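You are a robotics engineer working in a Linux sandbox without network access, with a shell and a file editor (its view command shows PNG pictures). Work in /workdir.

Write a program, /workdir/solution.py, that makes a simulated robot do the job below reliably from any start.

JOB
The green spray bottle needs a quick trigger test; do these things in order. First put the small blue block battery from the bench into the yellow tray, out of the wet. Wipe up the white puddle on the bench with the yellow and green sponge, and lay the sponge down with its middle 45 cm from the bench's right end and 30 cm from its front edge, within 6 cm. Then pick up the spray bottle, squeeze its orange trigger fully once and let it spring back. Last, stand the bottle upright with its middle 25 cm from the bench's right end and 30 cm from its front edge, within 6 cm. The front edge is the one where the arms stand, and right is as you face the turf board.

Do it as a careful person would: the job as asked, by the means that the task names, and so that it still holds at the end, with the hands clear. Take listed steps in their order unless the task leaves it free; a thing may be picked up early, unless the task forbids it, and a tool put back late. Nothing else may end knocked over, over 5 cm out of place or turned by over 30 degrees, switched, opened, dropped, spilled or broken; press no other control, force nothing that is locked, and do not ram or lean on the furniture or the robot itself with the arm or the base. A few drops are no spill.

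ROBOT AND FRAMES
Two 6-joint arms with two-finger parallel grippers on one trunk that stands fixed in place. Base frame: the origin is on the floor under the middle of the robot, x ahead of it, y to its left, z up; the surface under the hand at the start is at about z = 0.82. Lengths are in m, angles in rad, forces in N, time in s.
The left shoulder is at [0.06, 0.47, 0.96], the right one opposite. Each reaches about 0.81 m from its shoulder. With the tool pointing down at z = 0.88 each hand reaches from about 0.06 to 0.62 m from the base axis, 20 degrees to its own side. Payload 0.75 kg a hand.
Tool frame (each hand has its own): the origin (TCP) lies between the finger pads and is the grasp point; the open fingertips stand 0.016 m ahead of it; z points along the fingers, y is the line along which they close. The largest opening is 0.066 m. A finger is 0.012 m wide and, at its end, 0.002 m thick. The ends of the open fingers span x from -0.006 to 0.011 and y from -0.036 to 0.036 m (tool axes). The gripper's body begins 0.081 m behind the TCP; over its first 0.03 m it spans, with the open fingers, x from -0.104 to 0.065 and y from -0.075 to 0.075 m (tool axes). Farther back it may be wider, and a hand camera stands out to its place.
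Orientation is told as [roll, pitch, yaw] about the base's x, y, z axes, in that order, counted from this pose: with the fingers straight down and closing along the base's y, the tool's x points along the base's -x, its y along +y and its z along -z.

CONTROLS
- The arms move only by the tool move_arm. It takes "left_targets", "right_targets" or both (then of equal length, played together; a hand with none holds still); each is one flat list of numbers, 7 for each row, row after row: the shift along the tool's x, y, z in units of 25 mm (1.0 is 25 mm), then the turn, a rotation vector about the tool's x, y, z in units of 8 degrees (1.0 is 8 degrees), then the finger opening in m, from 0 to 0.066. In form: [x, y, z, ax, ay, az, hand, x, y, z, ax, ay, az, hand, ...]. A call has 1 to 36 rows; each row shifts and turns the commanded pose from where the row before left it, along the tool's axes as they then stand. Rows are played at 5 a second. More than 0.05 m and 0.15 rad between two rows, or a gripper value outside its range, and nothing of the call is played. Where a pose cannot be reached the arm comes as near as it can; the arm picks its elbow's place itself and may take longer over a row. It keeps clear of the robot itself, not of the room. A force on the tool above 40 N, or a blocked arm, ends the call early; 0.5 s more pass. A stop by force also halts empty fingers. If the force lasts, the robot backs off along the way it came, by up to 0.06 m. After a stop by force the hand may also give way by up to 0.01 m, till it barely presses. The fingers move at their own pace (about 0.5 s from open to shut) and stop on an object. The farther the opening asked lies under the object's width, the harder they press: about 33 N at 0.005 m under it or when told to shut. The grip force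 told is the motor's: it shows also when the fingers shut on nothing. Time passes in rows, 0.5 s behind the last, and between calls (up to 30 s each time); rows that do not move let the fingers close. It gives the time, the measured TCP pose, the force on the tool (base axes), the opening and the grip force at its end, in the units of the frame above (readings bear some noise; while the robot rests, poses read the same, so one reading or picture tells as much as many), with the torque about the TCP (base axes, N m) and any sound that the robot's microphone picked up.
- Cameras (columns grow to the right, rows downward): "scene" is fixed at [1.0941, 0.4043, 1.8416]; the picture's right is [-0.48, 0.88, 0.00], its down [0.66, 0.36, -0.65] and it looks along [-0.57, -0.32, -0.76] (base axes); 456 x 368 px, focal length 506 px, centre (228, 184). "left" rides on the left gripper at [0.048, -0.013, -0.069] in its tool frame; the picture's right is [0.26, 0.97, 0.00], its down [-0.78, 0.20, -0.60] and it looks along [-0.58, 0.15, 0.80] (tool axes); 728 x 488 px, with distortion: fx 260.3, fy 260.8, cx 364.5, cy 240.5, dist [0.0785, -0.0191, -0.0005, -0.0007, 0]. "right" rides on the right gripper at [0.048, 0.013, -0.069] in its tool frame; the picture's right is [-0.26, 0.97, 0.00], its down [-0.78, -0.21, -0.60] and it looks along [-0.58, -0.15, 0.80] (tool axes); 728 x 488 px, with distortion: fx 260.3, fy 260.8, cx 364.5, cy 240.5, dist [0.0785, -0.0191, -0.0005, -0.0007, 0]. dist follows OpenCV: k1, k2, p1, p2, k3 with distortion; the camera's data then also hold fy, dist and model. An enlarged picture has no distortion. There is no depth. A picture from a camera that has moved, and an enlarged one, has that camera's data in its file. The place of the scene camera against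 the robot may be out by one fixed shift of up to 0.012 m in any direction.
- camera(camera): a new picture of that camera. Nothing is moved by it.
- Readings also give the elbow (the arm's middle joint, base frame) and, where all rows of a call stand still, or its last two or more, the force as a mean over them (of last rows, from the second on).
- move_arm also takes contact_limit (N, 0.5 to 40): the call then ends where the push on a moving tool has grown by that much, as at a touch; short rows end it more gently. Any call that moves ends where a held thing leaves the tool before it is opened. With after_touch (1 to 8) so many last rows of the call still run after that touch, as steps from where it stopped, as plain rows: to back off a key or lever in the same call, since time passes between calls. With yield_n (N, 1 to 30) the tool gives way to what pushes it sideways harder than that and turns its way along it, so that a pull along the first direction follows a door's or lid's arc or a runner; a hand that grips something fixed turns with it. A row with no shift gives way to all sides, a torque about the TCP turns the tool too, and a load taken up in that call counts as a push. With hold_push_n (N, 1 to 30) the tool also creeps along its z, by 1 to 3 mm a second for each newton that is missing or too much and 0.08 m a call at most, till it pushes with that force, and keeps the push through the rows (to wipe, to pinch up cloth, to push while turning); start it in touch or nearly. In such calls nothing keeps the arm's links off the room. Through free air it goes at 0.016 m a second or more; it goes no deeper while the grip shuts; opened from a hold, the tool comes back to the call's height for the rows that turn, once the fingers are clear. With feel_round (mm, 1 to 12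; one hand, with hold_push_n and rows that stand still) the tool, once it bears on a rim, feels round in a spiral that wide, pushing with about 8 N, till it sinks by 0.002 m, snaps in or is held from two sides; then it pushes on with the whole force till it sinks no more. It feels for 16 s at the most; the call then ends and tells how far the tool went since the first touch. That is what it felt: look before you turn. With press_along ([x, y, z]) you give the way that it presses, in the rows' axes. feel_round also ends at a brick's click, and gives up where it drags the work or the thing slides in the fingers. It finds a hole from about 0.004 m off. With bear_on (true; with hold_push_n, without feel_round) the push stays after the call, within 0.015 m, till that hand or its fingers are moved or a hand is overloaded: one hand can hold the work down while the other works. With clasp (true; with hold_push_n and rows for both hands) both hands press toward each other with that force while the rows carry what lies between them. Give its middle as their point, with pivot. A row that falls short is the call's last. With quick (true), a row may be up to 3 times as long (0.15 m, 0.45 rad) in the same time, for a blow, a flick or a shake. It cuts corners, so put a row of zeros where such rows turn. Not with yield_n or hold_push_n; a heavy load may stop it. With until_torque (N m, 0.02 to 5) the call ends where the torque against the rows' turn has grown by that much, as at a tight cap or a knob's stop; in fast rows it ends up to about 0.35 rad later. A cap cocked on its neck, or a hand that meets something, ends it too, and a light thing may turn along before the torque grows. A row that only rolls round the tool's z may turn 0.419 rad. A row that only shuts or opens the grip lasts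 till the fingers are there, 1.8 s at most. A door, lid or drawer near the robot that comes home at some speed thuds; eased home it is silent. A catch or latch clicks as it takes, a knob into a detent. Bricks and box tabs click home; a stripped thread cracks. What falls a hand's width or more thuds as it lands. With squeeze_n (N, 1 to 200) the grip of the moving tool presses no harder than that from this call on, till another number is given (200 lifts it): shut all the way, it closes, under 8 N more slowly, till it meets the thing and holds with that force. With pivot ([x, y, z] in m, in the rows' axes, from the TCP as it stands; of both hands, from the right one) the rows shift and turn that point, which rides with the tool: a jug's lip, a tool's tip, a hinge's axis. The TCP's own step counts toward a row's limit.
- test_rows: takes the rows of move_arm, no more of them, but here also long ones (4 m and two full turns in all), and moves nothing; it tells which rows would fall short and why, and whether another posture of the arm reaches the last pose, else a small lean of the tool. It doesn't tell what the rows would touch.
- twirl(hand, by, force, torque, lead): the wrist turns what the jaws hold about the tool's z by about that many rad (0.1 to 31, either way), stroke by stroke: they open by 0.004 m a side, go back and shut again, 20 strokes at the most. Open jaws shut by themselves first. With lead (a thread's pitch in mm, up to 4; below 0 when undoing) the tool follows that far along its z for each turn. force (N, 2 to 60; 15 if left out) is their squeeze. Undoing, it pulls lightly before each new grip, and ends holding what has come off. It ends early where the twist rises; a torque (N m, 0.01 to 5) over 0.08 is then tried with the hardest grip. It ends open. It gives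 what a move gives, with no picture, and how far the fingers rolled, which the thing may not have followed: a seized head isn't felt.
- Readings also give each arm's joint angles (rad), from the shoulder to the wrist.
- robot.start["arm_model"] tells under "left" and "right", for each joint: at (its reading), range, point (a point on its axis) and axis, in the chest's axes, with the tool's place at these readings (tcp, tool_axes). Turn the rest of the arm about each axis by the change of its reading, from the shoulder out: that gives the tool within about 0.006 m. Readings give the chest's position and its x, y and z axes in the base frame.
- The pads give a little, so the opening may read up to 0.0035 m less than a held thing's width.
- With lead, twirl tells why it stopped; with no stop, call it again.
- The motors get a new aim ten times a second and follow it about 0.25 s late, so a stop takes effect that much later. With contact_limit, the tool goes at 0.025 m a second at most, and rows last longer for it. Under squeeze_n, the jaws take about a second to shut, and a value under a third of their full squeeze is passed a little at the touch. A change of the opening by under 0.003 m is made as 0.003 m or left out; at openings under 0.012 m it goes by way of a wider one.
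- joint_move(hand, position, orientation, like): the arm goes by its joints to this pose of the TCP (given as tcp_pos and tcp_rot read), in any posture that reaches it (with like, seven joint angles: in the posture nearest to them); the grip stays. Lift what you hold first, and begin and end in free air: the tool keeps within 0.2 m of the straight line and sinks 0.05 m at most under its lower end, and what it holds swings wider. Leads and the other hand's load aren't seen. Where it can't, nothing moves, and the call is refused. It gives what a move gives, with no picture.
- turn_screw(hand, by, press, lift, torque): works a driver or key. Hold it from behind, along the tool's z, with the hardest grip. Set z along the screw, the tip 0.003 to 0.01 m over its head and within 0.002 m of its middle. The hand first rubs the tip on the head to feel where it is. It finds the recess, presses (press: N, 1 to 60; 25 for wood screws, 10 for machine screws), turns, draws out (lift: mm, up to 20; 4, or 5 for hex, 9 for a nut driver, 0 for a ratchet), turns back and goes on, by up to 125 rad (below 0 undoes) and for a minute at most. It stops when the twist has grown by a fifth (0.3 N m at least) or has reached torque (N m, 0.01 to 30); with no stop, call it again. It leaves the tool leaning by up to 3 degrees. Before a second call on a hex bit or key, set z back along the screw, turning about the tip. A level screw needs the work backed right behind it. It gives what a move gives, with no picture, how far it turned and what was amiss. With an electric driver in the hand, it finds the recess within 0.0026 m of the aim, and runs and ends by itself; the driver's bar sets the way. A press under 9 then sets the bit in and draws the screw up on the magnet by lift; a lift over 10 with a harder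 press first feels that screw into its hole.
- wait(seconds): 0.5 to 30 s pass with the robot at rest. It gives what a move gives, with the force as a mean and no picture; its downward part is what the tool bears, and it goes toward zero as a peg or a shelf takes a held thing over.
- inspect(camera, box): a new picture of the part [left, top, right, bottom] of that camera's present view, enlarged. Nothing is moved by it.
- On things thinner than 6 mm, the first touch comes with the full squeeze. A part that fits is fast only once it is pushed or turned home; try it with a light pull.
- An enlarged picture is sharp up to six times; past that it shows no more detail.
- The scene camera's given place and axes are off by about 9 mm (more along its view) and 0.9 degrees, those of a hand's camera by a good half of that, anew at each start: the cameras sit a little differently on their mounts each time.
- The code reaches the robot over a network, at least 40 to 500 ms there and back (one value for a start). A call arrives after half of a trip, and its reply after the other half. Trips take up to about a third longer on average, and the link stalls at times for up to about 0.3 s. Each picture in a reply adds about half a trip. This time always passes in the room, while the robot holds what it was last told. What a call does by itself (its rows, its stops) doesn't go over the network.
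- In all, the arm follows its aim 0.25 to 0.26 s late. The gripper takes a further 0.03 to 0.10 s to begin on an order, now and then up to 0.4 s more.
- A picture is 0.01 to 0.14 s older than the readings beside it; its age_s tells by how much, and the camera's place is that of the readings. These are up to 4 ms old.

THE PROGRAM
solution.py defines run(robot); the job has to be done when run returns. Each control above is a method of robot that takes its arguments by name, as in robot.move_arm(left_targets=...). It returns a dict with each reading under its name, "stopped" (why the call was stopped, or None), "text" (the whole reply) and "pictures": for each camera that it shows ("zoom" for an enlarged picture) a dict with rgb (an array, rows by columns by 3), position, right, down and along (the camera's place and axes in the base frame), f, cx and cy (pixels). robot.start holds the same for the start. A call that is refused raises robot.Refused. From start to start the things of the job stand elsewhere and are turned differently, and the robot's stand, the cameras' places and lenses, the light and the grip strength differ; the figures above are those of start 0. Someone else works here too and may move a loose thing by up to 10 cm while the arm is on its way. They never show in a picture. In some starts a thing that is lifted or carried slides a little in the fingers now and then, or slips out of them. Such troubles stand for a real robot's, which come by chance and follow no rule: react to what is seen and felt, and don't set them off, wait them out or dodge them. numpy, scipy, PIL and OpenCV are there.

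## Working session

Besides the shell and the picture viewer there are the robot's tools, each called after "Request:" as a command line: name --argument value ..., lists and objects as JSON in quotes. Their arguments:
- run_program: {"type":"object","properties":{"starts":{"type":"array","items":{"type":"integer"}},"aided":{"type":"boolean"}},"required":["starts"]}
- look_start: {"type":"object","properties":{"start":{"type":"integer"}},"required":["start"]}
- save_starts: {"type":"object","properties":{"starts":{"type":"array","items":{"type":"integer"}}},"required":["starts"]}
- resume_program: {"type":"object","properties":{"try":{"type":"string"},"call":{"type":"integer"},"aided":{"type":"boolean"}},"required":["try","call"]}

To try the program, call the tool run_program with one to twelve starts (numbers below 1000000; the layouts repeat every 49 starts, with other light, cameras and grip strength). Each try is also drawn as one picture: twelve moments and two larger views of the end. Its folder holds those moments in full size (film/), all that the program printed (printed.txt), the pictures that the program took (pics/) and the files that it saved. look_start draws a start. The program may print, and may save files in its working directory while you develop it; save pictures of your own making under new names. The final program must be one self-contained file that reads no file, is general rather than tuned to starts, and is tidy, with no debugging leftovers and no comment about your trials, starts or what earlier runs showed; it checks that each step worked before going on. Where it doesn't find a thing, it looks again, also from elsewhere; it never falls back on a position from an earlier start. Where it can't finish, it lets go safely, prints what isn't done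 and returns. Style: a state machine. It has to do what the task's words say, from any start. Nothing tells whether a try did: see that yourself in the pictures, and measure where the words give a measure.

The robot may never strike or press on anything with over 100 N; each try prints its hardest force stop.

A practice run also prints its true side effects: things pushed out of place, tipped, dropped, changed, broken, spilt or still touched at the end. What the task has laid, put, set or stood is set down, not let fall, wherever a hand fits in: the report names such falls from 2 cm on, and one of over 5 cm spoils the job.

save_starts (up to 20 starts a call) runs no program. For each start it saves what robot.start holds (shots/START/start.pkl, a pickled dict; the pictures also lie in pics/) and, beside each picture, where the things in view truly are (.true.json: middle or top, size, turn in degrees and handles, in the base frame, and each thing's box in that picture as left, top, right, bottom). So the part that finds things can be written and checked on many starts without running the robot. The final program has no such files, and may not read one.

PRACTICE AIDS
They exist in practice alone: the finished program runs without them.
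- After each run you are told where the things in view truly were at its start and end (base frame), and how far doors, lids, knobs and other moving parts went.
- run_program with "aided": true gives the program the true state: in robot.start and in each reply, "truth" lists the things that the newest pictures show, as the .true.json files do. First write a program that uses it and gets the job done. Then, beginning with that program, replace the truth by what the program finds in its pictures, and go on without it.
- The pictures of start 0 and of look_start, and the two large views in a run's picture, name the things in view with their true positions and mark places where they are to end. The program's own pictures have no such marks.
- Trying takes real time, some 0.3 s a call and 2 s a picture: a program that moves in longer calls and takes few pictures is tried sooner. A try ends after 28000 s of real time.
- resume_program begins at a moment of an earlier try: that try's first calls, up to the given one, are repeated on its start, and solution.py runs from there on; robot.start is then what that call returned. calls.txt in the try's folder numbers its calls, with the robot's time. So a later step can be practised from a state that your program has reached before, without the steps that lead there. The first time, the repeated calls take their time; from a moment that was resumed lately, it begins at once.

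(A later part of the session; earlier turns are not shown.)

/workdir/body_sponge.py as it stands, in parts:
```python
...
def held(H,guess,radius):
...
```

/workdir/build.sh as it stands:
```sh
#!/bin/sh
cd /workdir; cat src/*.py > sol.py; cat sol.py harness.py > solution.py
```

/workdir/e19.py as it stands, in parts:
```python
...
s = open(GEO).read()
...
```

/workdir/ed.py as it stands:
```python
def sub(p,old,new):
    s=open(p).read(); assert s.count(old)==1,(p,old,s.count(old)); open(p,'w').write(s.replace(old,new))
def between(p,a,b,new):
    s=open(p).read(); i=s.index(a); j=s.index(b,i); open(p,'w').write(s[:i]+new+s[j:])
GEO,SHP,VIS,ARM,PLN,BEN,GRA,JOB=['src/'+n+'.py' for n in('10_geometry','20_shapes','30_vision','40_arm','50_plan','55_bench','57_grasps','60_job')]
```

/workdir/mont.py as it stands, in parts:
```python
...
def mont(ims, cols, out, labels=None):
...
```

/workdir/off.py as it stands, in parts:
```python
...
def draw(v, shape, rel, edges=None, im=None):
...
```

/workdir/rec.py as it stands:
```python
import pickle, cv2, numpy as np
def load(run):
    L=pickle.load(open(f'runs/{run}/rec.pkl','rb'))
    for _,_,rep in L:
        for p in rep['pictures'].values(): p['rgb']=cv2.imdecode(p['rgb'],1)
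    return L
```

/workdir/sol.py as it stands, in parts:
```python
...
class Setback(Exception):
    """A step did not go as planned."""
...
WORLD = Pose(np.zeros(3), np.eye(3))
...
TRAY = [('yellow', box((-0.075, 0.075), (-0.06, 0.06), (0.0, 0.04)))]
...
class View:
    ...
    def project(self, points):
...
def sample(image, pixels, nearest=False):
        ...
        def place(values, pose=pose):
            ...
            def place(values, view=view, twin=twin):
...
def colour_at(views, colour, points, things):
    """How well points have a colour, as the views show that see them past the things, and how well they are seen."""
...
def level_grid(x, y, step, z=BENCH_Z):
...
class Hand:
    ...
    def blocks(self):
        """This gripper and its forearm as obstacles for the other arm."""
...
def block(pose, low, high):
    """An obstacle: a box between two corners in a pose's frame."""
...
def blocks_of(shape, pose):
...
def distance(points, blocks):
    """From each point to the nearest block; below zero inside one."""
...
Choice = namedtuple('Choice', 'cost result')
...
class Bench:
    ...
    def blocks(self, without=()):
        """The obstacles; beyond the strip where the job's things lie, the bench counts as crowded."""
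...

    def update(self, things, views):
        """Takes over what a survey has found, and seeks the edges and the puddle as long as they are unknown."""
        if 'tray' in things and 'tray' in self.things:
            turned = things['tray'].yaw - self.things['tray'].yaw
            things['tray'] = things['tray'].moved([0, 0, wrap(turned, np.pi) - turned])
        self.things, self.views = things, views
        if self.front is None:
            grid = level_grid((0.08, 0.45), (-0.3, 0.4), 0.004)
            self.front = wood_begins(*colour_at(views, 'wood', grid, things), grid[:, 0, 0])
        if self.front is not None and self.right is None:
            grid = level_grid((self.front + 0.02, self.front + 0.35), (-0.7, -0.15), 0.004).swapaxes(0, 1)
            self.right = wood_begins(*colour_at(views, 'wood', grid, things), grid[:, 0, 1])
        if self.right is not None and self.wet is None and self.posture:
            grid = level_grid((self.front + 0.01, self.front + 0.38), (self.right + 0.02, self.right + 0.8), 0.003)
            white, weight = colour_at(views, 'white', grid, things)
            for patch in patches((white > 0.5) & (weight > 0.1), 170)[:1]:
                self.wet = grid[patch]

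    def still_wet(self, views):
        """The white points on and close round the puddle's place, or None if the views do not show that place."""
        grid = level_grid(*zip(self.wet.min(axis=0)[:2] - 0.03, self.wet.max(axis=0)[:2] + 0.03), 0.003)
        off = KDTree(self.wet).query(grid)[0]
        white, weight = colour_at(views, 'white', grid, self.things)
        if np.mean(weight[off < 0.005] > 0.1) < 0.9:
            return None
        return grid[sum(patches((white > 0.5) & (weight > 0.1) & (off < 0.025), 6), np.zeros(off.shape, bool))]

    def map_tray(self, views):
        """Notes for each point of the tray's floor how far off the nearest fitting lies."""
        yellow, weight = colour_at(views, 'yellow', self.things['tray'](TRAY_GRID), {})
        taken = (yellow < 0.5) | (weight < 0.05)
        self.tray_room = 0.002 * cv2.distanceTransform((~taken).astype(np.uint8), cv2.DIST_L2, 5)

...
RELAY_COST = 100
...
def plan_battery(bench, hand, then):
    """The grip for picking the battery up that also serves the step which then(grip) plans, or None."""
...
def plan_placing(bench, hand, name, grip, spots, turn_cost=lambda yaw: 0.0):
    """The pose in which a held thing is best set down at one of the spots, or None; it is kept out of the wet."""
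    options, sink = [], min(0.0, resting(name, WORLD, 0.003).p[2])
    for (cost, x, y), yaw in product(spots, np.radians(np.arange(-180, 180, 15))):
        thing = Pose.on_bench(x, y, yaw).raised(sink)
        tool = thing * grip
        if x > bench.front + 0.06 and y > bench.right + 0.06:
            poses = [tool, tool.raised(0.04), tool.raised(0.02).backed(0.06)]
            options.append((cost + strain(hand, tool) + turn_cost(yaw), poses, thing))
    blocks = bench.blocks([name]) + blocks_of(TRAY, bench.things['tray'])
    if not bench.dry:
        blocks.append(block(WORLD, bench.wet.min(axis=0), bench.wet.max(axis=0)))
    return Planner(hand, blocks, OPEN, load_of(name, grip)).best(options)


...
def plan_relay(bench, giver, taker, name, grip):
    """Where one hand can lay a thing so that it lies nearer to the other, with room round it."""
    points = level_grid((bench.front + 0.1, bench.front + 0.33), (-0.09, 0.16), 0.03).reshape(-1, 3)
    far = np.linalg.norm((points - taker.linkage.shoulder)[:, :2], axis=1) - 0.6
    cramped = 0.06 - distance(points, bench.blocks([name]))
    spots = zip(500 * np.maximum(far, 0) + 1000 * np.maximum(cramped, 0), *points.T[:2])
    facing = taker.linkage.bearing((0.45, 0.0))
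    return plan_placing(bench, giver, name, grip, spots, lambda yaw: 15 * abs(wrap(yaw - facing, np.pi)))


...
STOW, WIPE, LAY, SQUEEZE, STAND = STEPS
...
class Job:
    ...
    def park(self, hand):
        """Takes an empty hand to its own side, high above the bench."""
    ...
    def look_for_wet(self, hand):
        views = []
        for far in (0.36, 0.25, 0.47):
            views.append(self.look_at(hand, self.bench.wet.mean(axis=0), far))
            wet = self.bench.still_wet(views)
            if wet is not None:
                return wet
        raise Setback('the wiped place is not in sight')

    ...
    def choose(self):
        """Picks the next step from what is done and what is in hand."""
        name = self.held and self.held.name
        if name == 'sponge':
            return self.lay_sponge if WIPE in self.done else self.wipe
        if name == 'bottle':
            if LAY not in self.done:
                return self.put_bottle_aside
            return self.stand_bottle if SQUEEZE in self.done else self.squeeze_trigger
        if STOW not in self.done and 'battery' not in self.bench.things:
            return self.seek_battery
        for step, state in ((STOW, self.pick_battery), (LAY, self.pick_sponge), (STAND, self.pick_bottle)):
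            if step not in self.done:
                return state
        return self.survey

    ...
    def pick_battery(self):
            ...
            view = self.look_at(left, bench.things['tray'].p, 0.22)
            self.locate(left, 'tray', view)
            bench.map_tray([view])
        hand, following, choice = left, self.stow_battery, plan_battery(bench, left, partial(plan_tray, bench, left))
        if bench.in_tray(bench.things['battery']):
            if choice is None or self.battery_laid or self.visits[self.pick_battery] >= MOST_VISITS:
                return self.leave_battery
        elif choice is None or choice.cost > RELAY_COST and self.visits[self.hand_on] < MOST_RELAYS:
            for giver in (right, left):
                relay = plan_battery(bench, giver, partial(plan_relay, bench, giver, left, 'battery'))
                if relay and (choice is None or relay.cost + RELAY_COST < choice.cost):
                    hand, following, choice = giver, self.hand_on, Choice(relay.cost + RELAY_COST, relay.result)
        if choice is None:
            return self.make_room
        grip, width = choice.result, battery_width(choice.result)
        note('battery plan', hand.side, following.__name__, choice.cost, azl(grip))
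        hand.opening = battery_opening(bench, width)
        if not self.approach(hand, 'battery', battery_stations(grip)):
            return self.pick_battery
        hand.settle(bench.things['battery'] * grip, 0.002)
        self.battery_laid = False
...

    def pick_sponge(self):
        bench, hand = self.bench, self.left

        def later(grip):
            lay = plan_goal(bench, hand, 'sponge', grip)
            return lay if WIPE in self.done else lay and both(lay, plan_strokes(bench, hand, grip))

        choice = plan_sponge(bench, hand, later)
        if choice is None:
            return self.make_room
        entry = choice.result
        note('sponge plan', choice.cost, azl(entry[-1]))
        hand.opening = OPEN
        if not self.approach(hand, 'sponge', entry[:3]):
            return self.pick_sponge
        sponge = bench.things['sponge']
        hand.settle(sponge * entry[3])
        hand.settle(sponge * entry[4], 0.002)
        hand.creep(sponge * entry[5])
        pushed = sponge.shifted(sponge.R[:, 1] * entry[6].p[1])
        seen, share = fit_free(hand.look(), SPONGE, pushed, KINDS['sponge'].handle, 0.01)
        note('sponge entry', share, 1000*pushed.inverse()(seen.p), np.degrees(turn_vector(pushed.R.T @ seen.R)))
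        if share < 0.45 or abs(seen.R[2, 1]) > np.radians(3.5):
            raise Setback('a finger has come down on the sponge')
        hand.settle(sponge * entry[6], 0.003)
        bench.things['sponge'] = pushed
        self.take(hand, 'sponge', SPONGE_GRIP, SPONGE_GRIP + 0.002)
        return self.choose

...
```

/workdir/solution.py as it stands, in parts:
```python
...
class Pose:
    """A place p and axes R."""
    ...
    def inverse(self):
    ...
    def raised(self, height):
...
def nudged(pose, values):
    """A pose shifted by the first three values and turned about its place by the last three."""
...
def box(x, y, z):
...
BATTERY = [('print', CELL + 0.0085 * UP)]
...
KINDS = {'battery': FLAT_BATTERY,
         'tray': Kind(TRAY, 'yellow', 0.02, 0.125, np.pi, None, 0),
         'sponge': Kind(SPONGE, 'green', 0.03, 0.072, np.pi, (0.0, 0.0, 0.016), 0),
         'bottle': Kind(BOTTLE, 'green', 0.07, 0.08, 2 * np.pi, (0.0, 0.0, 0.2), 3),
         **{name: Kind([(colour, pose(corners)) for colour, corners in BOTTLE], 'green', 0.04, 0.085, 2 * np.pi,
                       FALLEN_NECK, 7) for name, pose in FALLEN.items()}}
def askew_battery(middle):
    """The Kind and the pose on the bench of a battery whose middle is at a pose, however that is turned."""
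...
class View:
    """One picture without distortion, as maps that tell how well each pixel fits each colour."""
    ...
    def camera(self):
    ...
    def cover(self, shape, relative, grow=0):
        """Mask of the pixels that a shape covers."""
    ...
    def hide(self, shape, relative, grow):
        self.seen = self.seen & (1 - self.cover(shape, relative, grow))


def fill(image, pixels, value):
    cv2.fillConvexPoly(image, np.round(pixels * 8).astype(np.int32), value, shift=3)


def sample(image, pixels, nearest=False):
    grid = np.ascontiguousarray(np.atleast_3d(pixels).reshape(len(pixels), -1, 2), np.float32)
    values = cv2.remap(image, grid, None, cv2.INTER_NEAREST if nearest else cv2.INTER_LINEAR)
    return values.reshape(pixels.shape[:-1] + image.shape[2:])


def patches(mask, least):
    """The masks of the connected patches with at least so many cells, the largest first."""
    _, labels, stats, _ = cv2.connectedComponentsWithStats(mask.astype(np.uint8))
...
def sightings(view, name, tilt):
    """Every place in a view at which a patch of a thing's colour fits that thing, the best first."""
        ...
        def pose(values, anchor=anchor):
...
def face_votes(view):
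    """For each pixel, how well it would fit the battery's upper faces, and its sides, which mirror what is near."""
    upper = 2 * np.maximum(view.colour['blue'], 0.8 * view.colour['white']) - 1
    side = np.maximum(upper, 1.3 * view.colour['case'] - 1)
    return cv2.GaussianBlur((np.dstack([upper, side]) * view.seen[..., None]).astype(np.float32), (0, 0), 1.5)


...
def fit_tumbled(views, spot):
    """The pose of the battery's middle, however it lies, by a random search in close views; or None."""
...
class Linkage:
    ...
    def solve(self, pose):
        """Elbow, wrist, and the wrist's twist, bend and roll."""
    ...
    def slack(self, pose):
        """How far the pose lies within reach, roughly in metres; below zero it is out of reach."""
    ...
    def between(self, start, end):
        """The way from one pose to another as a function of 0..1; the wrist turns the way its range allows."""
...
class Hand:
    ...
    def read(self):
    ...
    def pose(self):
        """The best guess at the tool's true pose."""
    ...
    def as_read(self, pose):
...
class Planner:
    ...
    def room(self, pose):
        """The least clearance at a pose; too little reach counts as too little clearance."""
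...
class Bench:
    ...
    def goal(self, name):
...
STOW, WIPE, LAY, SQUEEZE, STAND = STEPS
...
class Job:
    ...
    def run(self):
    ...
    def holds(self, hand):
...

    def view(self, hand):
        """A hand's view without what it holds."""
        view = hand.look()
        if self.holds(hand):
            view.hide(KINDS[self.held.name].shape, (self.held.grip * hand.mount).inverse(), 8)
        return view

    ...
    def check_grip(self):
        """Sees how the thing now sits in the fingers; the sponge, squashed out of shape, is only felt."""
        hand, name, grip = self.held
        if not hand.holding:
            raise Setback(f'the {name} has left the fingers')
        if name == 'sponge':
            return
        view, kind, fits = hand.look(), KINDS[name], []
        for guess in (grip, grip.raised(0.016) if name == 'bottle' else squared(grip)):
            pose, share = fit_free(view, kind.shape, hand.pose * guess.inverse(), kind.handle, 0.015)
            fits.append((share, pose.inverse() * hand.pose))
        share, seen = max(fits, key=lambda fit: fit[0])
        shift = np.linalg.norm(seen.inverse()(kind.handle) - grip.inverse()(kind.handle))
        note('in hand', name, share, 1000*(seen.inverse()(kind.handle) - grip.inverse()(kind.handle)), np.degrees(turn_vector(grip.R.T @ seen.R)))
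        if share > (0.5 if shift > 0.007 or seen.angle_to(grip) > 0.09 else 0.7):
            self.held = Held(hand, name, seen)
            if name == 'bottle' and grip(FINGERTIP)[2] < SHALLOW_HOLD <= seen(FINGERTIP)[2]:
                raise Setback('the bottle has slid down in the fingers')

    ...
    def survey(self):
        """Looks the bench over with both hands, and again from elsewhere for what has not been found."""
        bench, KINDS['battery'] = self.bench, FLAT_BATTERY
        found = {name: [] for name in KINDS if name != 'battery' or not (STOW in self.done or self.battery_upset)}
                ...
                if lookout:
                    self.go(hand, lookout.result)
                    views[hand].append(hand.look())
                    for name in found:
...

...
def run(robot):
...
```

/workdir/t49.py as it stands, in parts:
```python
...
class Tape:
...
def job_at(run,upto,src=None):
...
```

View /workdir/v/z.png

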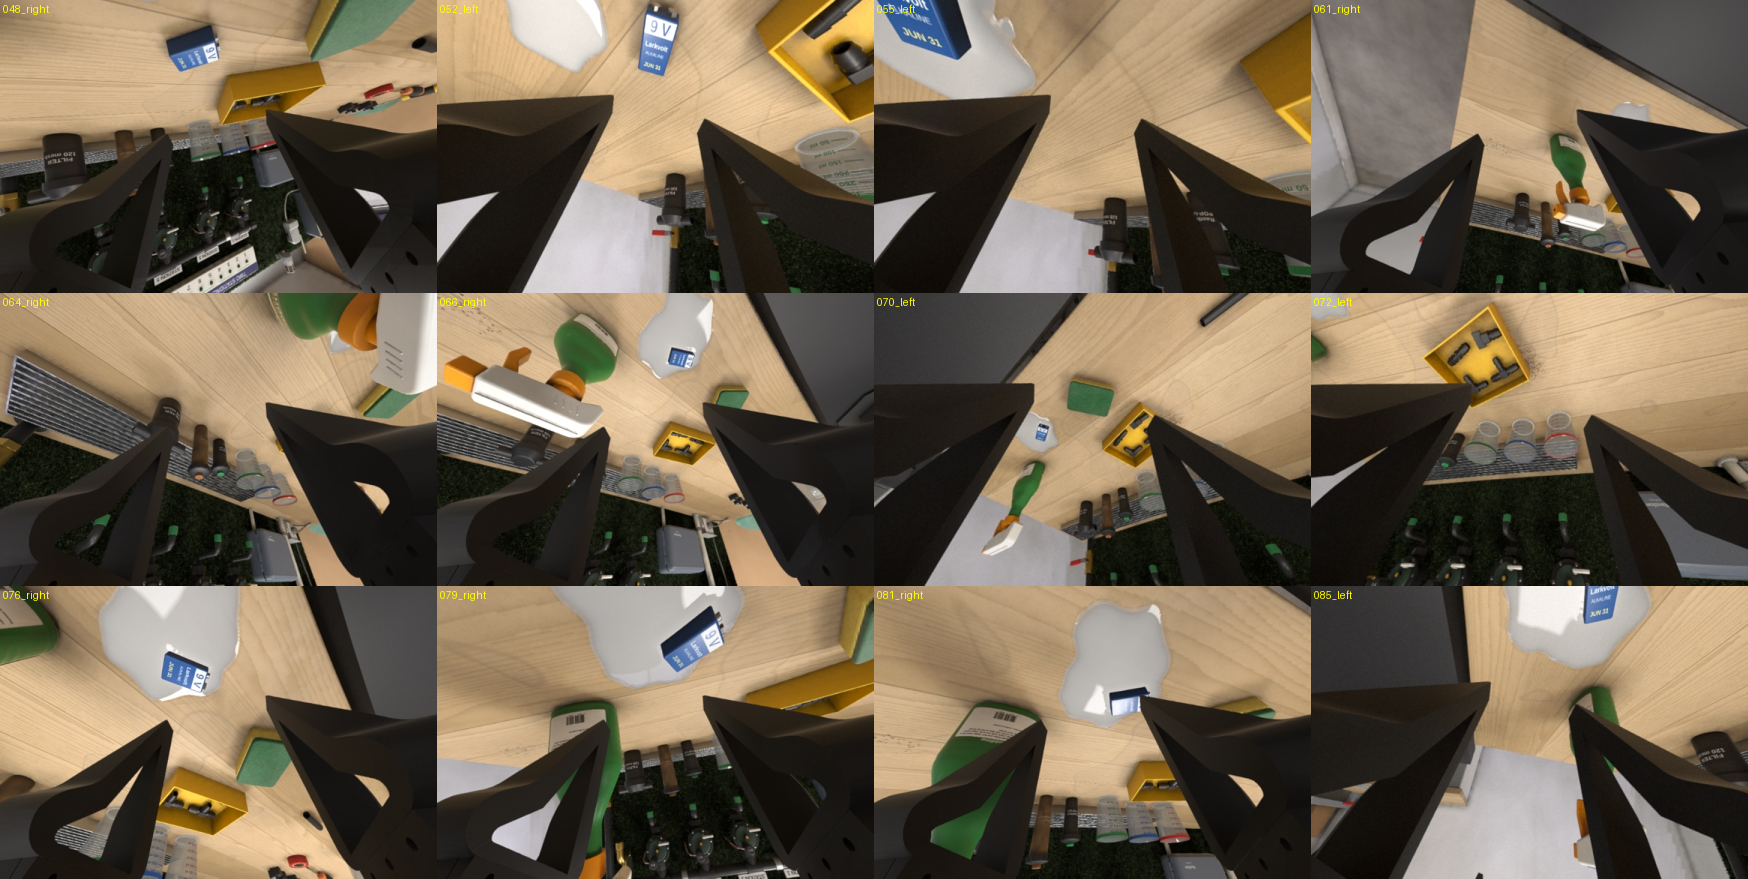

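```bash
cd /workdir && grep -v "^  #" runs/043_start274/log.txt | head -24 | cut -c1-200; grep -n -B3 -A3 SETBACK runs/043_start274/log.txt | cut -c1-150; cat > t52.py <<'E'
from t49 import *
np.set_printoptions(precision=3,suppress=True,linewidth=200)
import sys
job,G=job_at('043_start274',int(sys.argv[1])-1)
b=job.bench; print({k:(p.p[:2],round(np.degrees(p.yaw))) for k,p in b.things.items()},job.held and job.held.name, b.wet.min(0),b.wet.max(0))
E
```

```text
survey {'battery': [0.548, -0.05, 54.008], 'tray': [0.542, 0.365, 105.61], 'sponge': [0.466, 0.142, 23.286], 'bottle': [0.423, -0.114, -104.445]} [8.8, 25.4, 31.3, 25.6, 1.0, 0.9] 0.238 -0.402 (749, [
   locate options [(True, 12.7, [3.0, 0.0]), (False, 12.7, [3.0, 0.0])]
locate tray [0.546 0.365] moved [3.2 0.4] 0.336 score 12.7 err [0.6 0.7 2.2] [ 2.8 -0.6 -0.9]
battery plan right hand_on 197.4 az24 ln40
   locate options [(True, 8.9, [-0.0, 2.0]), (False, 8.9, [-0.0, 2.0])]
locate battery [ 0.548 -0.048] moved [-0.1  2.3] -3.7 score 8.9 err [-0.5 -0.9  2.2] [-2.1 -1.4  1.3]
   locate options [(True, 9.7, [1.0, -1.0]), (False, 9.7, [1.0, -1.0])]
locate battery [ 0.55  -0.049] moved [ 1.4 -1. ] -0.189 score 9.7 err [-0.5 -0.9  1.6] [-2.9 -1.1  1.3]
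in hand battery 0.975 [-0.5  0.3 -2.8] [17.1 -1.4 19.1]
SETBACK hand_on the right arm has no free way
in hand battery 0.988 [-0.167  0.077  0.155] [0.694 0.364 0.251]
   locate options [(True, 8.4, [1.0, 0.0]), (False, 8.4, [1.0, 0.0])]
locate battery [ 0.549 -0.051] moved [0.977 0.082] -1.3 score 8.4 err [-0.505 -0.869  0.316] [-2.4 -1.5  1.3]
survey {'tray': [0.542, 0.366, 105.553], 'sponge': [0.466, 0.143, 23.223], 'bottle': [0.424, -0.113, -104.146]} [29.1, 25.9, 21.5, 0.0, 0.0] 0.238 -0.402 (749, [0.381, -0.001]) [[0.0011, -1.3, -1.8, 1
tumbled [ 0.548 -0.065  0.838] [ 0.548 -0.057  0.836] [-0.094 -0.11   0.989] 0.046
battery plan right hand_on 161.1 az-0 ln45
   locate options [(True, 7.7, [1.0, 8.0]), (False, 7.7, [2.0, 8.0])]
locate battery [ 0.549 -0.048] moved [1.5 8.5] 2.5 score 7.7 err [-0.4 -1.4  1.1] [-2.2 -1.3  1.5]
   locate options [(True, 7.1, [2.0, -0.0]), (False, 7.1, [2.0, -0.0])]
locate battery [ 0.551 -0.049] moved [ 1.9 -0.1] 1.1 score 7.1 err [-0.4 -1.4 -0. ] [-2.9 -1.6  1.5]
in hand battery 0.976 [-0.1  0.8 -3.8] [ 0.51  -0.931 -0.449]
laid flat [-0.004  0.     0.019] az0 ln46
SETBACK hand_on the right arm has no free way
in hand battery 0.964 [ 0.025  0.1   -0.066] [ 0.228 -0.02   0.166]
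34-  #26 48.7 r 6  [0.5474, -0.054, 0.8591] F [0.8, 0.6, -9.4] w 0.025 32.8 
35-  #27 camera {'camera': 'right'}
36-in hand battery 0.975 [-0.5  0.3 -2.8] [17.1 -1.4 19.1]
37:SETBACK hand_on the right arm has no free way
38-  #28 50.9 r 2  [0.5458, -0.0536, 0.8648] F [-19.5, -10.4, 2.4] w 0.025 32.6 
39-  #29 camera {'camera': 'right'}
40-in hand battery 0.988 [-0.167  0.077  0.155] [0.694 0.364 0.251]
--
83-  #63 camera {'camera': 'right'}
84-in hand battery 0.976 [-0.1  0.8 -3.8] [ 0.51  -0.931 -0.449]
85-laid flat [-0.004  0.     0.019] az0 ln46
86:SETBACK hand_on the right arm has no free way
87-  #64 107.3 r 2  [0.55, -0.0508, 0.868] F [5.2, 3.6, 3.2] w 0.025 32.4 
88-  #65 camera {'camera': 'right'}
89-in hand battery 0.964 [ 0.025  0.1   -0.066] [ 0.228 -0.02   0.166]
```

```bash
cd /workdir && cat > t52.py <<'E'
from t49 import *
import t49, sys
np.set_printoptions(precision=3,suppress=True,linewidth=200)
G={}; exec(open('runs/043_start274/solution.py').read(),G); G['note']=lambda *a: None
P=G['Planner']; orig=P.route
def route(s,goal):
    try: return orig(s,goal)
    except G['Setback']:
        h=s.hand; st=h.pose; L=h.linkage
        print('start',st.p,G['azl'](st),s.room(st),'sol',L.solve(st)[2:],'goal',goal.p,G['azl'](goal),s.room(goal),L.solve(goal)[2:])
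        for H in (0,.06,.12,.2):
            way,ang=L.between(st.raised(H),goal.raised(H))
            print(H,'room',np.array([s.room(way(x)) for x in np.linspace(0,1,11)]),'\n   slack',np.array([L.slack(h.as_read(way(x))) for x in np.linspace(0,1,11)]),'\n   bend',np.array([L.solve(h.as_read(way(x)))[3] for x in np.linspace(0,1,11)]),'\n   roll',np.array([L.solve(h.as_read(way(x)))[4] for x in np.linspace(0,1,11)]))
        print(L.range[5:]); raise Stop
P.route=route
job=G['Job'](Tape(load('043_start274'),70))
try: job.run()
except Stop: pass
E
python3 t52.py
```

```text
start [ 0.547 -0.055  0.861] az74 ln39 0.002671369274483335 sol (np.float64(0.6471530107792494), np.float64(0.7712989975190082), np.float64(-1.0941828124662085)) goal [0.338 0.115 0.864] az89 ln41 0.04819144345853992 (np.float64(0.604108482466107), np.float64(0.5940920735754673), np.float64(-0.9277885728883176))
0 room [ 0.003 -0.02  -0.026 -0.047 -0.057 -0.055 -0.041 -0.018  0.004  0.027  0.048] 
   slack [0.045 0.052 0.057 0.062 0.065 0.067 0.068 0.067 0.066 0.063 0.059] 
   bend [0.747 0.715 0.686 0.659 0.634 0.612 0.592 0.574 0.56  0.549 0.541] 
   roll [-1.137 -1.146 -1.151 -1.152 -1.148 -1.138 -1.124 -1.104 -1.078 -1.048 -1.011]
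0.06 room [ 0.004 -0.004 -0.007 -0.028 -0.048 -0.048 -0.029 -0.011  0.008  0.03   0.053] 
   slack [0.037 0.043 0.049 0.053 0.056 0.058 0.059 0.059 0.057 0.054 0.051] 
   bend [0.857 0.824 0.794 0.766 0.741 0.719 0.7   0.683 0.67  0.659 0.653] 
   roll [-1.011 -1.015 -1.014 -1.009 -0.999 -0.986 -0.968 -0.946 -0.92  -0.891 -0.857]
0.12 room [ 0.017 -0.006 -0.007 -0.008 -0.013 -0.008  0.004  0.021  0.043  0.061  0.079] 
   slack [0.022 0.028 0.033 0.038 0.041 0.043 0.044 0.043 0.042 0.039 0.036] 
   bend [0.995 0.959 0.928 0.9   0.875 0.853 0.834 0.818 0.806 0.797 0.793] 
   roll [-0.891 -0.892 -0.888 -0.88  -0.869 -0.853 -0.834 -0.812 -0.787 -0.76  -0.729]
0.2 room [-0.009  0.009  0.024  0.025  0.025  0.029  0.038  0.05   0.049  0.042  0.031] 
   slack [-0.007 -0.001  0.004  0.008  0.011  0.013  0.014  0.014  0.012  0.01   0.006] 
   bend [1.248 1.2   1.161 1.129 1.102 1.08  1.061 1.047 1.038 1.033 1.034] 
   roll [-0.725 -0.73  -0.728 -0.721 -0.71  -0.696 -0.678 -0.658 -0.635 -0.61  -0.582]
[[-1.833  2.199]
 [-3.054  3.054]]
```

```bash
cd /workdir && python3 - <<'E'
from ed import *
sub(VIS,'''        self.seen = self.seen & (1 - self.cover(shape, relative, grow))
''','''        self.seen = self.seen & (1 - self.cover(shape, relative, grow))

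    def discount(self, wet):
        """The puddle is as white as the battery's label: there, only what blue and dark span counts as battery."""
        puddle, near = (self.cover([('white', (wet[::5, None] + box(*[(-r, r)] * 2, (0, r))).reshape(-1, 3))],
                                   self.camera.inverse()) for r in (0.02, 0.06))
        blue = (self.colour['blue'] > 0.4) & (self.seen * near > 0)
        ink = (self.colour['print'] * self.colour['dark'] > 0.4) & (self.seen * near > 0) | blue
        keep = 1 - puddle
        for patch in patches(cv2.dilate(ink.astype(np.uint8), np.ones((5, 5), np.uint8)), 40):
            if (patch & blue).sum() > 10:
                fill(keep, cv2.convexHull(cv2.findNonZero((patch & ink).astype(np.uint8))), 1)
        for colour in ('print', 'case', 'label'):
            self.colour[colour] = self.colour[colour] * keep
''')
sub(VIS,"upper = 2 * np.maximum(view.colour['blue'], 0.8 * view.colour['white']) - 1","upper = 2 * np.maximum(view.colour['blue'], 0.8 * np.minimum(view.colour['white'], view.colour['case'])) - 1")
sub(JOB,'''    def view(self, hand):
        """A hand's view without what it holds."""
        view = hand.look()
''','''    def look(self, hand):
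        view = hand.look()
        if self.bench.wet is not None and STOW not in self.done:
            view.discount(self.bench.wet)
        return view

    def view(self, hand):
        """A hand's view without what it holds."""
        view = self.look(hand)
''')
sub(JOB,"view, kind, fits = hand.look(), KINDS[name], []","view, kind, fits = self.look(hand), KINDS[name], []")
sub(JOB,"views[hand].append(hand.look())","views[hand].append(self.look(hand))")
E
cat > t53.py <<'E'
# the new vision on the recorded views of a run
from t49 import *
import glob, sys, cv2, time
from mont import mont
np.set_printoptions(precision=3,suppress=True,linewidth=200)
run=sys.argv[1]
G={}; exec(open(f'runs/{run}/solution.py').read(),G); G['note']=lambda *a: None
N={}; exec(''.join(open(f).read() for f in sorted(glob.glob('src/*.py'))),N); N['note']=lambda *a: None
tape=Tape(load(run),int(sys.argv[2])); V=[]
ol=G['Hand'].look
def look(s):
    v=ol(s); v.n=tape.n; v.side=s.side; V.append(v); return v
G['Hand'].look=look
job=G['Job'](tape)
try: job.run()
except (Stop,AssertionError): pass
import pickle
out=[]
for v in V:
    w=N['View'].__new__(N['View']); w.__dict__=dict(v.__dict__); w.tool=N['Pose'](v.tool.p,v.tool.R); w.mount=N['Pose'](v.mount.p,v.mount.R)
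    d=dict(w.__dict__); d['tool']=(v.tool.p,v.tool.R); d['mount']=(v.mount.p,v.mount.R); out.append(d)
pickle.dump((out,job.bench.wet),open(f'/tmp/views_{run}.pkl','wb')); print([(v.n,v.side) for v in V])
E
python3 t53.py 043_start287 130
cat > t54.py <<'E'
from off import *
import pickle,time,sys
from mont import mont
D,wet=pickle.load(open(f'/tmp/views_{sys.argv[1]}.pkl','rb')); V={}
for d in D:
    v=View.__new__(View); v.__dict__=d; v.tool=Pose(*d['tool']); v.mount=Pose(*d['mount']); V[v.n]=v
ims=[];L=[]
for n,v in V.items():
    t=time.time(); v.discount(wet); t=time.time()-t
    S=sightings(v,'battery',0.03)
    print(n,v.side,f'{t:.2f}s',[(s.pose.p[:2].round(3).tolist(),round(np.degrees(s.pose.yaw)),round(float(s.score),1)) for s in S])
    if n in eval(sys.argv[2]):
        im=img=np.ascontiguousarray(np.clip(v.rgb,0,255).astype('u1'))
        for s in S[:1]: draw(v,BATTERY,(nudged(v.tool,s.correction)*v.mount).inverse()*s.pose,s.edges,im)
        ims+=[im[:300,:600],np.dstack([(255*v.colour['print']*v.seen).astype('u1')]*3)[:300,:600]]; L+=[n,'']
mont([cv2.resize(i,None,fx=.75,fy=.75,interpolation=cv2.INTER_AREA) for i in ims],4,'v/z.png',L)
def note(*a): print(*a)
for grp in eval(sys.argv[3]):
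    m=fit_tumbled([V[n] for n in grp],np.array([.317,-.04,.84]))
    if m: k,p=askew_battery(m); print(p.p,np.degrees(p.yaw),k.handle,k.period)
E
python3 t54.py 043_start287 '(43,52,55,60,62,64,67,41)' '[(60,62,64)]'
```

```text
pick_battery: the battery is not in sight
pick_battery: the battery is not in sight
pick_battery: the battery is not in sight
pick_battery: the battery is not in sight
[(5, 'right'), (7, 'right'), (9, 'right'), (12, 'left'), (14, 'left'), (16, 'left'), (19, 'right'), (21, 'right'), (27, 'right'), (29, 'right'), (38, 'right'), (41, 'left'), (43, 'left'), (48, 'right'), (50, 'right'), (52, 'right'), (55, 'left'), (57, 'left'), (60, 'right'), (62, 'right'), (64, 'right'), (67, 'left'), (72, 'right'), (74, 'right'), (76, 'right'), (79, 'left'), (81, 'left'), (84, 'right'), (86, 'right'), (88, 'right'), (91, 'left'), (96, 'right'), (98, 'right'), (100, 'right'), (103, 'left'), (105, 'left'), (108, 'right'), (110, 'right'), (112, 'right'), (115, 'left'), (120, 'right'), (122, 'right'), (124, 'right'), (127, 'left'), (129, 'left')]
5 right 0.00s []
7 right 0.00s []
9 right 0.00s [([0.545, -0.041], 87, 5.1)]
12 left 0.00s [([0.547, -0.045], 86, 4.5)]
14 left 0.00s []
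16 left 0.00s []
19 right 0.00s [([0.547, -0.05], 82, 7.6)]
21 right 0.01s [([0.547, -0.048], 82, 8.8)]
27 right 0.01s []
29 right 0.01s [([0.414, -0.001], 119, 8.8)]
38 right 0.00s [([0.423, -0.002], 123, 7.5)]
41 left 0.00s [([0.41, 0.007], 124, 9.9)]
43 left 0.00s [([0.322, -0.037], 119, 5.7)]
48 right 0.00s []
50 right 0.00s []
52 right 0.00s [([0.317, -0.032], 117, 2.9)]
55 left 0.00s [([0.321, -0.039], 117, 4.4)]
57 left 0.00s []
60 right 0.00s [([0.322, -0.041], 118, 5.3)]
62 right 0.00s [([0.337, -0.038], 118, 4.5)]
64 right 0.00s [([0.324, -0.038], 118, 1.2)]
67 left 0.00s [([0.324, -0.028], 118, 4.8)]
72 right 0.00s []
74 right 0.00s [([0.312, -0.026], 118, 3.1)]
76 right 0.00s [([0.317, -0.031], 117, 2.7)]
79 left 0.00s [([0.321, -0.038], 117, 4.5)]
81 left 0.00s []
84 right 0.00s [([0.321, -0.041], 118, 4.8)]
86 right 0.00s [([0.337, -0.04], 118, 5.1)]
88 right 0.00s [([0.323, -0.039], 118, 1.9)]
91 left 0.00s [([0.327, -0.028], 118, 5.2)]
96 right 0.00s [([0.768, 0.33], 163, 0.9)]
98 right 0.00s [([0.312, -0.024], 118, 4.5)]
100 right 0.00s [([0.317, -0.031], 117, 2.7)]
103 left 0.00s [([0.32, -0.038], 117, 3.8)]
105 left 0.00s []
108 right 0.00s [([0.321, -0.041], 118, 4.8)]
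110 right 0.00s [([0.337, -0.039], 118, 5.3)]
112 right 0.00s [([0.324, -0.038], 118, 3.1)]
115 left 0.00s [([0.326, -0.026], 118, 7.9)]
120 right 0.00s []
122 right 0.00s [([0.312, -0.027], 118, 3.2)]
124 right 0.00s [([0.317, -0.032], 117, 2.3)]
127 left 0.00s [([0.32, -0.038], 117, 4.1)]
129 left 0.00s []
[ 0.323 -0.043  0.82 ] -61.62836977491153 [0.    0.    0.015] 6.283185307179586
```

View /workdir/v/z.png

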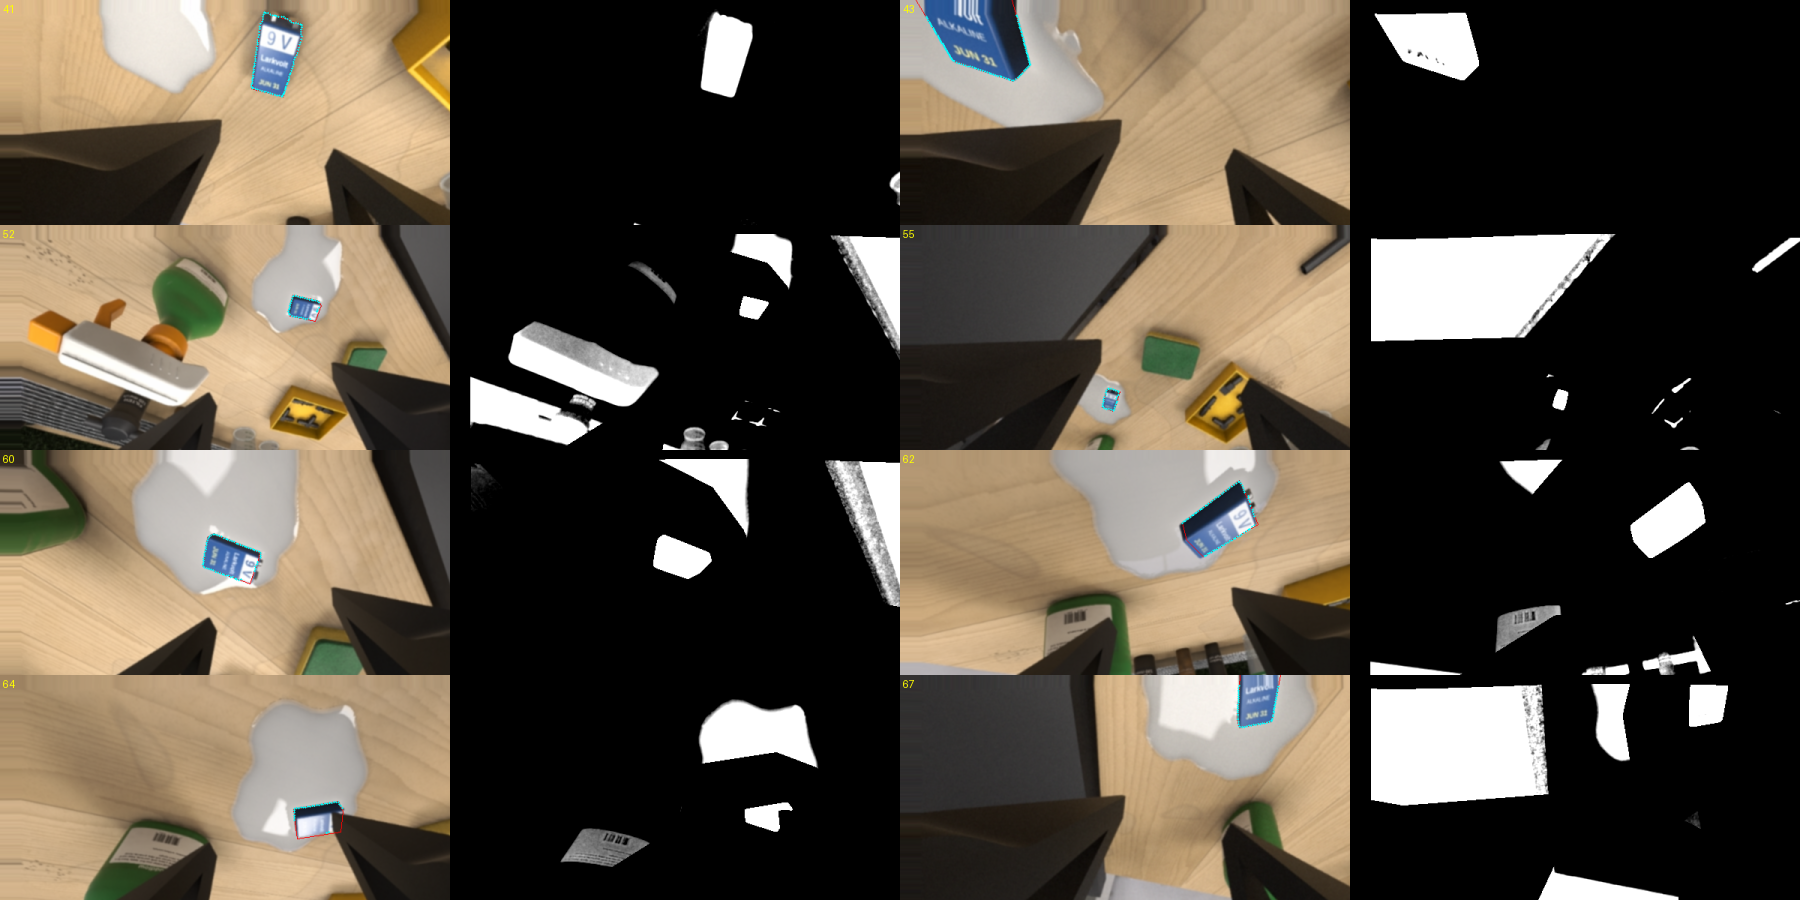

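```bash
cd /workdir && ls runs/043_start287/film; cat > t55.py <<'E'
from off import *
import pickle,sys
from mont import mont
D,wet=pickle.load(open(f'/tmp/views_{sys.argv[1]}.pkl','rb')); V={}
for d in D:
    v=View.__new__(View); v.__dict__=d; v.tool=Pose(*d['tool']); v.mount=Pose(*d['mount']); V[v.n]=v
g=level_grid((.18,.48),(-.18,.12),.001); ims=[]
for n in eval(sys.argv[2]):
    v=V[n]; px=v.project(g); im=(sample(v.rgb,px)*sample(v.seen,px,True)[...,None]).clip(0,255).astype('u1')
    h=cv2.convexHull(((wet[:,1::-1]-[-.18,.18])/.001).astype(np.int32)); cv2.polylines(im,[h],True,(255,0,0),1)
    ims.append(np.ascontiguousarray(im[::-1,::-1]))
mont(ims,5,'v/z.png',eval(sys.argv[2]))
E
python3 t55.py 043_start287 '(9,12,41,43,52,55,60,64,76,124)'
```

```text
00_0s.png
01_24s.png
02_48s.png
03_69s.png
04_95s.png
05_126s.png
06_165s.png
07_211s.png
08_264s.png
09_314s.png
10_390s.png
11_480s.png
```

View /workdir/v/z.png

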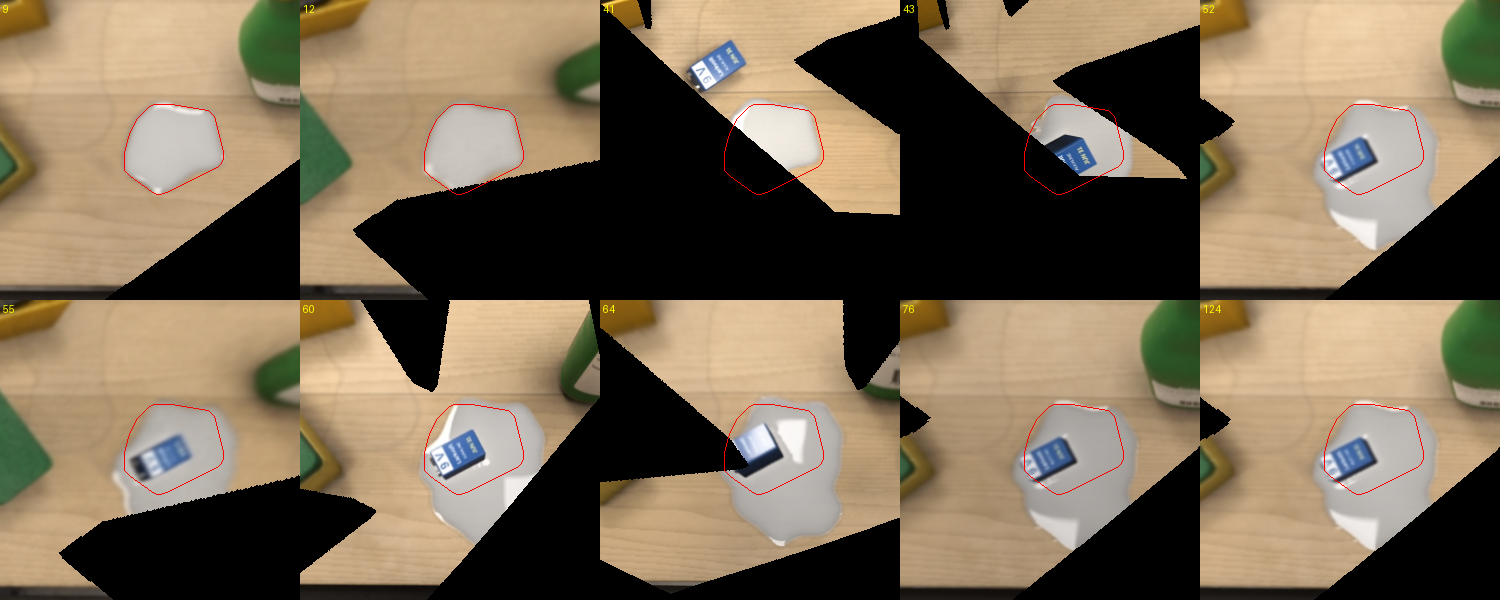

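```bash
cd /workdir && python3 - <<'E'
from ed import *
sub(VIS,"self.camera.inverse()) for r in (0.02, 0.06))","self.camera.inverse()) for r in (0.04, 0.08))")
sub(VIS,"box(*[(-r, r)] * 2, (0, r))","box((-r, r), (-r, r), (0.0,))")
between(BEN,'''    def still_wet(self, views):''','''    def map_tray''','''    def still_wet(self, views):
        """The points of the white patches at the puddle's place, or None if the views do not show that place."""
        low = np.maximum(self.wet.min(axis=0)[:2] - 0.09, [self.front + 0.008, self.right + 0.008])
        grid = level_grid(*zip(low, self.wet.max(axis=0)[:2] + 0.09), 0.003)
        off = KDTree(self.wet).query(grid)[0]
        white, weight = colour_at(views, 'white', grid, self.things)
        if np.mean(weight[off < 0.005] > 0.1) < 0.9:
            return None
        near = [patch for patch in patches((white > 0.5) & (weight > 0.1), 6) if off[patch].min() < 0.022]
        return grid[sum(near, np.zeros(off.shape, bool))]

''')
sub(BEN,'''    def update(self, things, views):''','''    def wet_blocks(self):
        return [] if self.dry else [block(WORLD, self.wet.min(axis=0), self.wet.max(axis=0))]

    def update(self, things, views):''')
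sub(GRA,'''    blocks = bench.blocks([name]) + blocks_of(TRAY, bench.things['tray'])
    if not bench.dry:
        blocks.append(block(WORLD, bench.wet.min(axis=0), bench.wet.max(axis=0)))
''','''    blocks = bench.blocks([name]) + blocks_of(TRAY, bench.things['tray']) + bench.wet_blocks()
''')
sub(GRA,"cramped = 0.06 - distance(points, bench.blocks([name]))","cramped = 0.06 - distance(points, bench.blocks([name]) + bench.wet_blocks())")
sub(JOB,'''            for giver in (right, left):
                relay = plan_battery(bench, giver, partial(plan_relay, bench, giver, left, 'battery'))
                if relay and (choice is None or relay.cost + RELAY_COST < choice.cost):
                    hand, following, choice = giver, self.hand_on, Choice(relay.cost + RELAY_COST, relay.result)
''','''            # The right arm costs more, since it has to get past the bottle.
            for giver, extra in ((left, RELAY_COST), (right, 1.5 * RELAY_COST)):
                relay = plan_battery(bench, giver, partial(plan_relay, bench, giver, left, 'battery'))
                if relay and (choice is None or relay.cost + extra < choice.cost):
                    hand, following, choice = giver, self.hand_on, Choice(relay.cost + extra, relay.result)
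''')
sub(JOB,'''        for step, state in ((STOW, self.pick_battery), (LAY, self.pick_sponge), (STAND, self.pick_bottle)):
''','''        for step, state in ((STOW, self.pick_battery), (WIPE, self.map_puddle), (LAY, self.pick_sponge),
                            (STAND, self.pick_bottle)):
''')
sub(JOB,'''    def pick_sponge(self):
''','''    def map_puddle(self):
        """Sees the puddle's outline anew, since anything that has come into it has spread it."""
        self.park(self.left)
        with suppress(Setback):
            wet = self.look_for_wet(self.right)
            note('puddle', len(self.bench.wet), len(wet), len(wet) and 1000 * (wet.mean(0) - self.bench.wet.mean(0))[:2])
            if len(wet):
                self.bench.wet = wet
        return self.pick_sponge

    def pick_sponge(self):
''')
sub(JOB,"raise Setback('the wiped place is not in sight')","raise Setback(\"the puddle's place is not in sight\")")
E
sed -i 's/^def note(\*a): print(\*a)/note=print/' t54.py; python3 t54.py 043_start287 '(43,52,55,60,62,64,67,41)' '[(60,62,64),(72,74,76),(84,86,88),(108,110,112)]' | grep -v '\[\]' | sed -n '1,22p;36,80p'; cat dev_resume.py
```

```text
9 right 0.00s [([0.545, -0.041], 87, 5.1)]
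12 left 0.00s [([0.547, -0.045], 86, 4.5)]
19 right 0.00s [([0.547, -0.05], 82, 7.6)]
21 right 0.00s [([0.547, -0.048], 82, 8.8)]
29 right 0.00s [([0.415, -0.001], 119, 7.3)]
38 right 0.00s [([0.423, -0.002], 123, 7.5)]
41 left 0.00s [([0.41, 0.008], 123, 9.9)]
43 left 0.00s [([0.322, -0.037], 119, 5.7)]
52 right 0.00s [([0.317, -0.032], 117, 2.9)]
55 left 0.00s [([0.321, -0.039], 117, 4.4)]
60 right 0.00s [([0.322, -0.041], 118, 5.3)]
62 right 0.00s [([0.337, -0.038], 118, 4.5)]
64 right 0.00s [([0.324, -0.038], 118, 1.2)]
67 left 0.00s [([0.324, -0.028], 118, 4.8)]
74 right 0.00s [([0.312, -0.026], 118, 3.1)]
76 right 0.00s [([0.317, -0.031], 117, 2.7)]
79 left 0.00s [([0.321, -0.038], 117, 4.5)]
84 right 0.00s [([0.321, -0.041], 118, 4.8)]
86 right 0.00s [([0.337, -0.04], 118, 5.1)]
88 right 0.00s [([0.323, -0.039], 118, 1.9)]
91 left 0.00s [([0.327, -0.028], 118, 5.2)]
96 right 0.00s [([0.768, 0.33], 163, 0.9)]

# ======== practice: going on from a moment of an earlier try
class Job(Job):
    def rise(self):
        self.battery_upset = self.robot.start['time'] > 1
        return super().rise()
_run2 = run
def run(robot):
    if 'left' not in robot.start.get('pictures', {}):
        robot.start['pictures'] = {s: robot.camera(camera=s)['pictures'][s] for s in ('left', 'right', 'scene')}
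    _run2(robot)
```

```bash
cd /workdir && python3 t54.py 043_start287 '(43,)' '[(60,62,64),(72,74,76),(84,86,88),(108,110,112)]' | tail -8; cat > t56.py <<'E'
# the new still_wet beside the old one, on recorded runs
from t49 import *
import glob, sys, io, contextlib
from multiprocessing import Pool
def one(run):
    G={}; exec(open(f'runs/{run}/solution.py').read(),G); G['note']=lambda *a: None
    N={}; exec(''.join(open(f).read() for f in sorted(glob.glob('src/*.py'))),N)
    old=G['Bench'].still_wet; out=[]
    def both(s,views):
        a=old(s,views); b=N['Bench'].still_wet(s,views); out.append([None if x is None else len(x) for x in (a,b)])
        if a is not None and not len(a): raise Stop
        return a
    G['Bench'].still_wet=both
    L=load(run); job=G['Job'](Tape(L,len(L)-1))
    try:
        with contextlib.redirect_stdout(io.StringIO()): job.run()
    except (Stop,AssertionError,KeyError): pass
    return run,out
if __name__=='__main__':
    R=[d.split('/')[1] for p in sys.argv[1:] for d in sorted(glob.glob(f'runs/{p}/rec.pkl'))]
    with Pool(2) as p: print('; '.join(f'{r[-3:]} {o}' for r,o in p.imap(one,R)))
E
time python3 t56.py '040_*' '042_*' '043_*'
```

```text
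120 right 0.00s []
122 right 0.00s [([0.312, -0.027], 118, 3.2)]
124 right 0.00s [([0.317, -0.032], 117, 2.3)]
127 left 0.00s [([0.32, -0.038], 117, 4.1)]
129 left 0.00s []
[ 0.323 -0.043  0.82 ] -61.62836977491153 [0.    0.    0.015] 6.283185307179586
[ 0.323 -0.043  0.82 ] -61.42185712672906 [ 0.    -0.     0.015] 6.283185307179586
[ 0.322 -0.042  0.82 ] 117.92660881302801 [ 0.    -0.     0.015] 6.283185307179586
224 [[0, 0]]; 225 [[0, 0]]; 226 [[0, 0]]; 227 [[0, 0]]; 228 [[0, 0]]; 229 [[0, 0]]; 230 [[0, 0]]; 231 [[0, 0]]; 232 [[0, 0]]; 233 [[0, 0]]; 234 [[0, 0]]; 235 [[0, 0]]; 236 [[0, 0]]; 238 [[0, 0]]; 244 []; 253 [[0, 0]]; 255 [[0, 0]]; 265 [[0, 0]]; 274 [[0, 0]]; 277 [[0, 0]]; 281 [[0, 0]]; 285 [[0, 0]]; 287 []; 289 [[0, 0]]; 293 [[0, 0]]; 295 [[0, 0]]; 297 [[0, 0]]
real	2m52.777s
user	5m13.662s
sys	0m1.197s
```

```bash
cd /workdir && ./build.sh && cat dev_resume.py >> solution.py && python3 -m py_compile solution.py && echo ok
```

```text
ok
```

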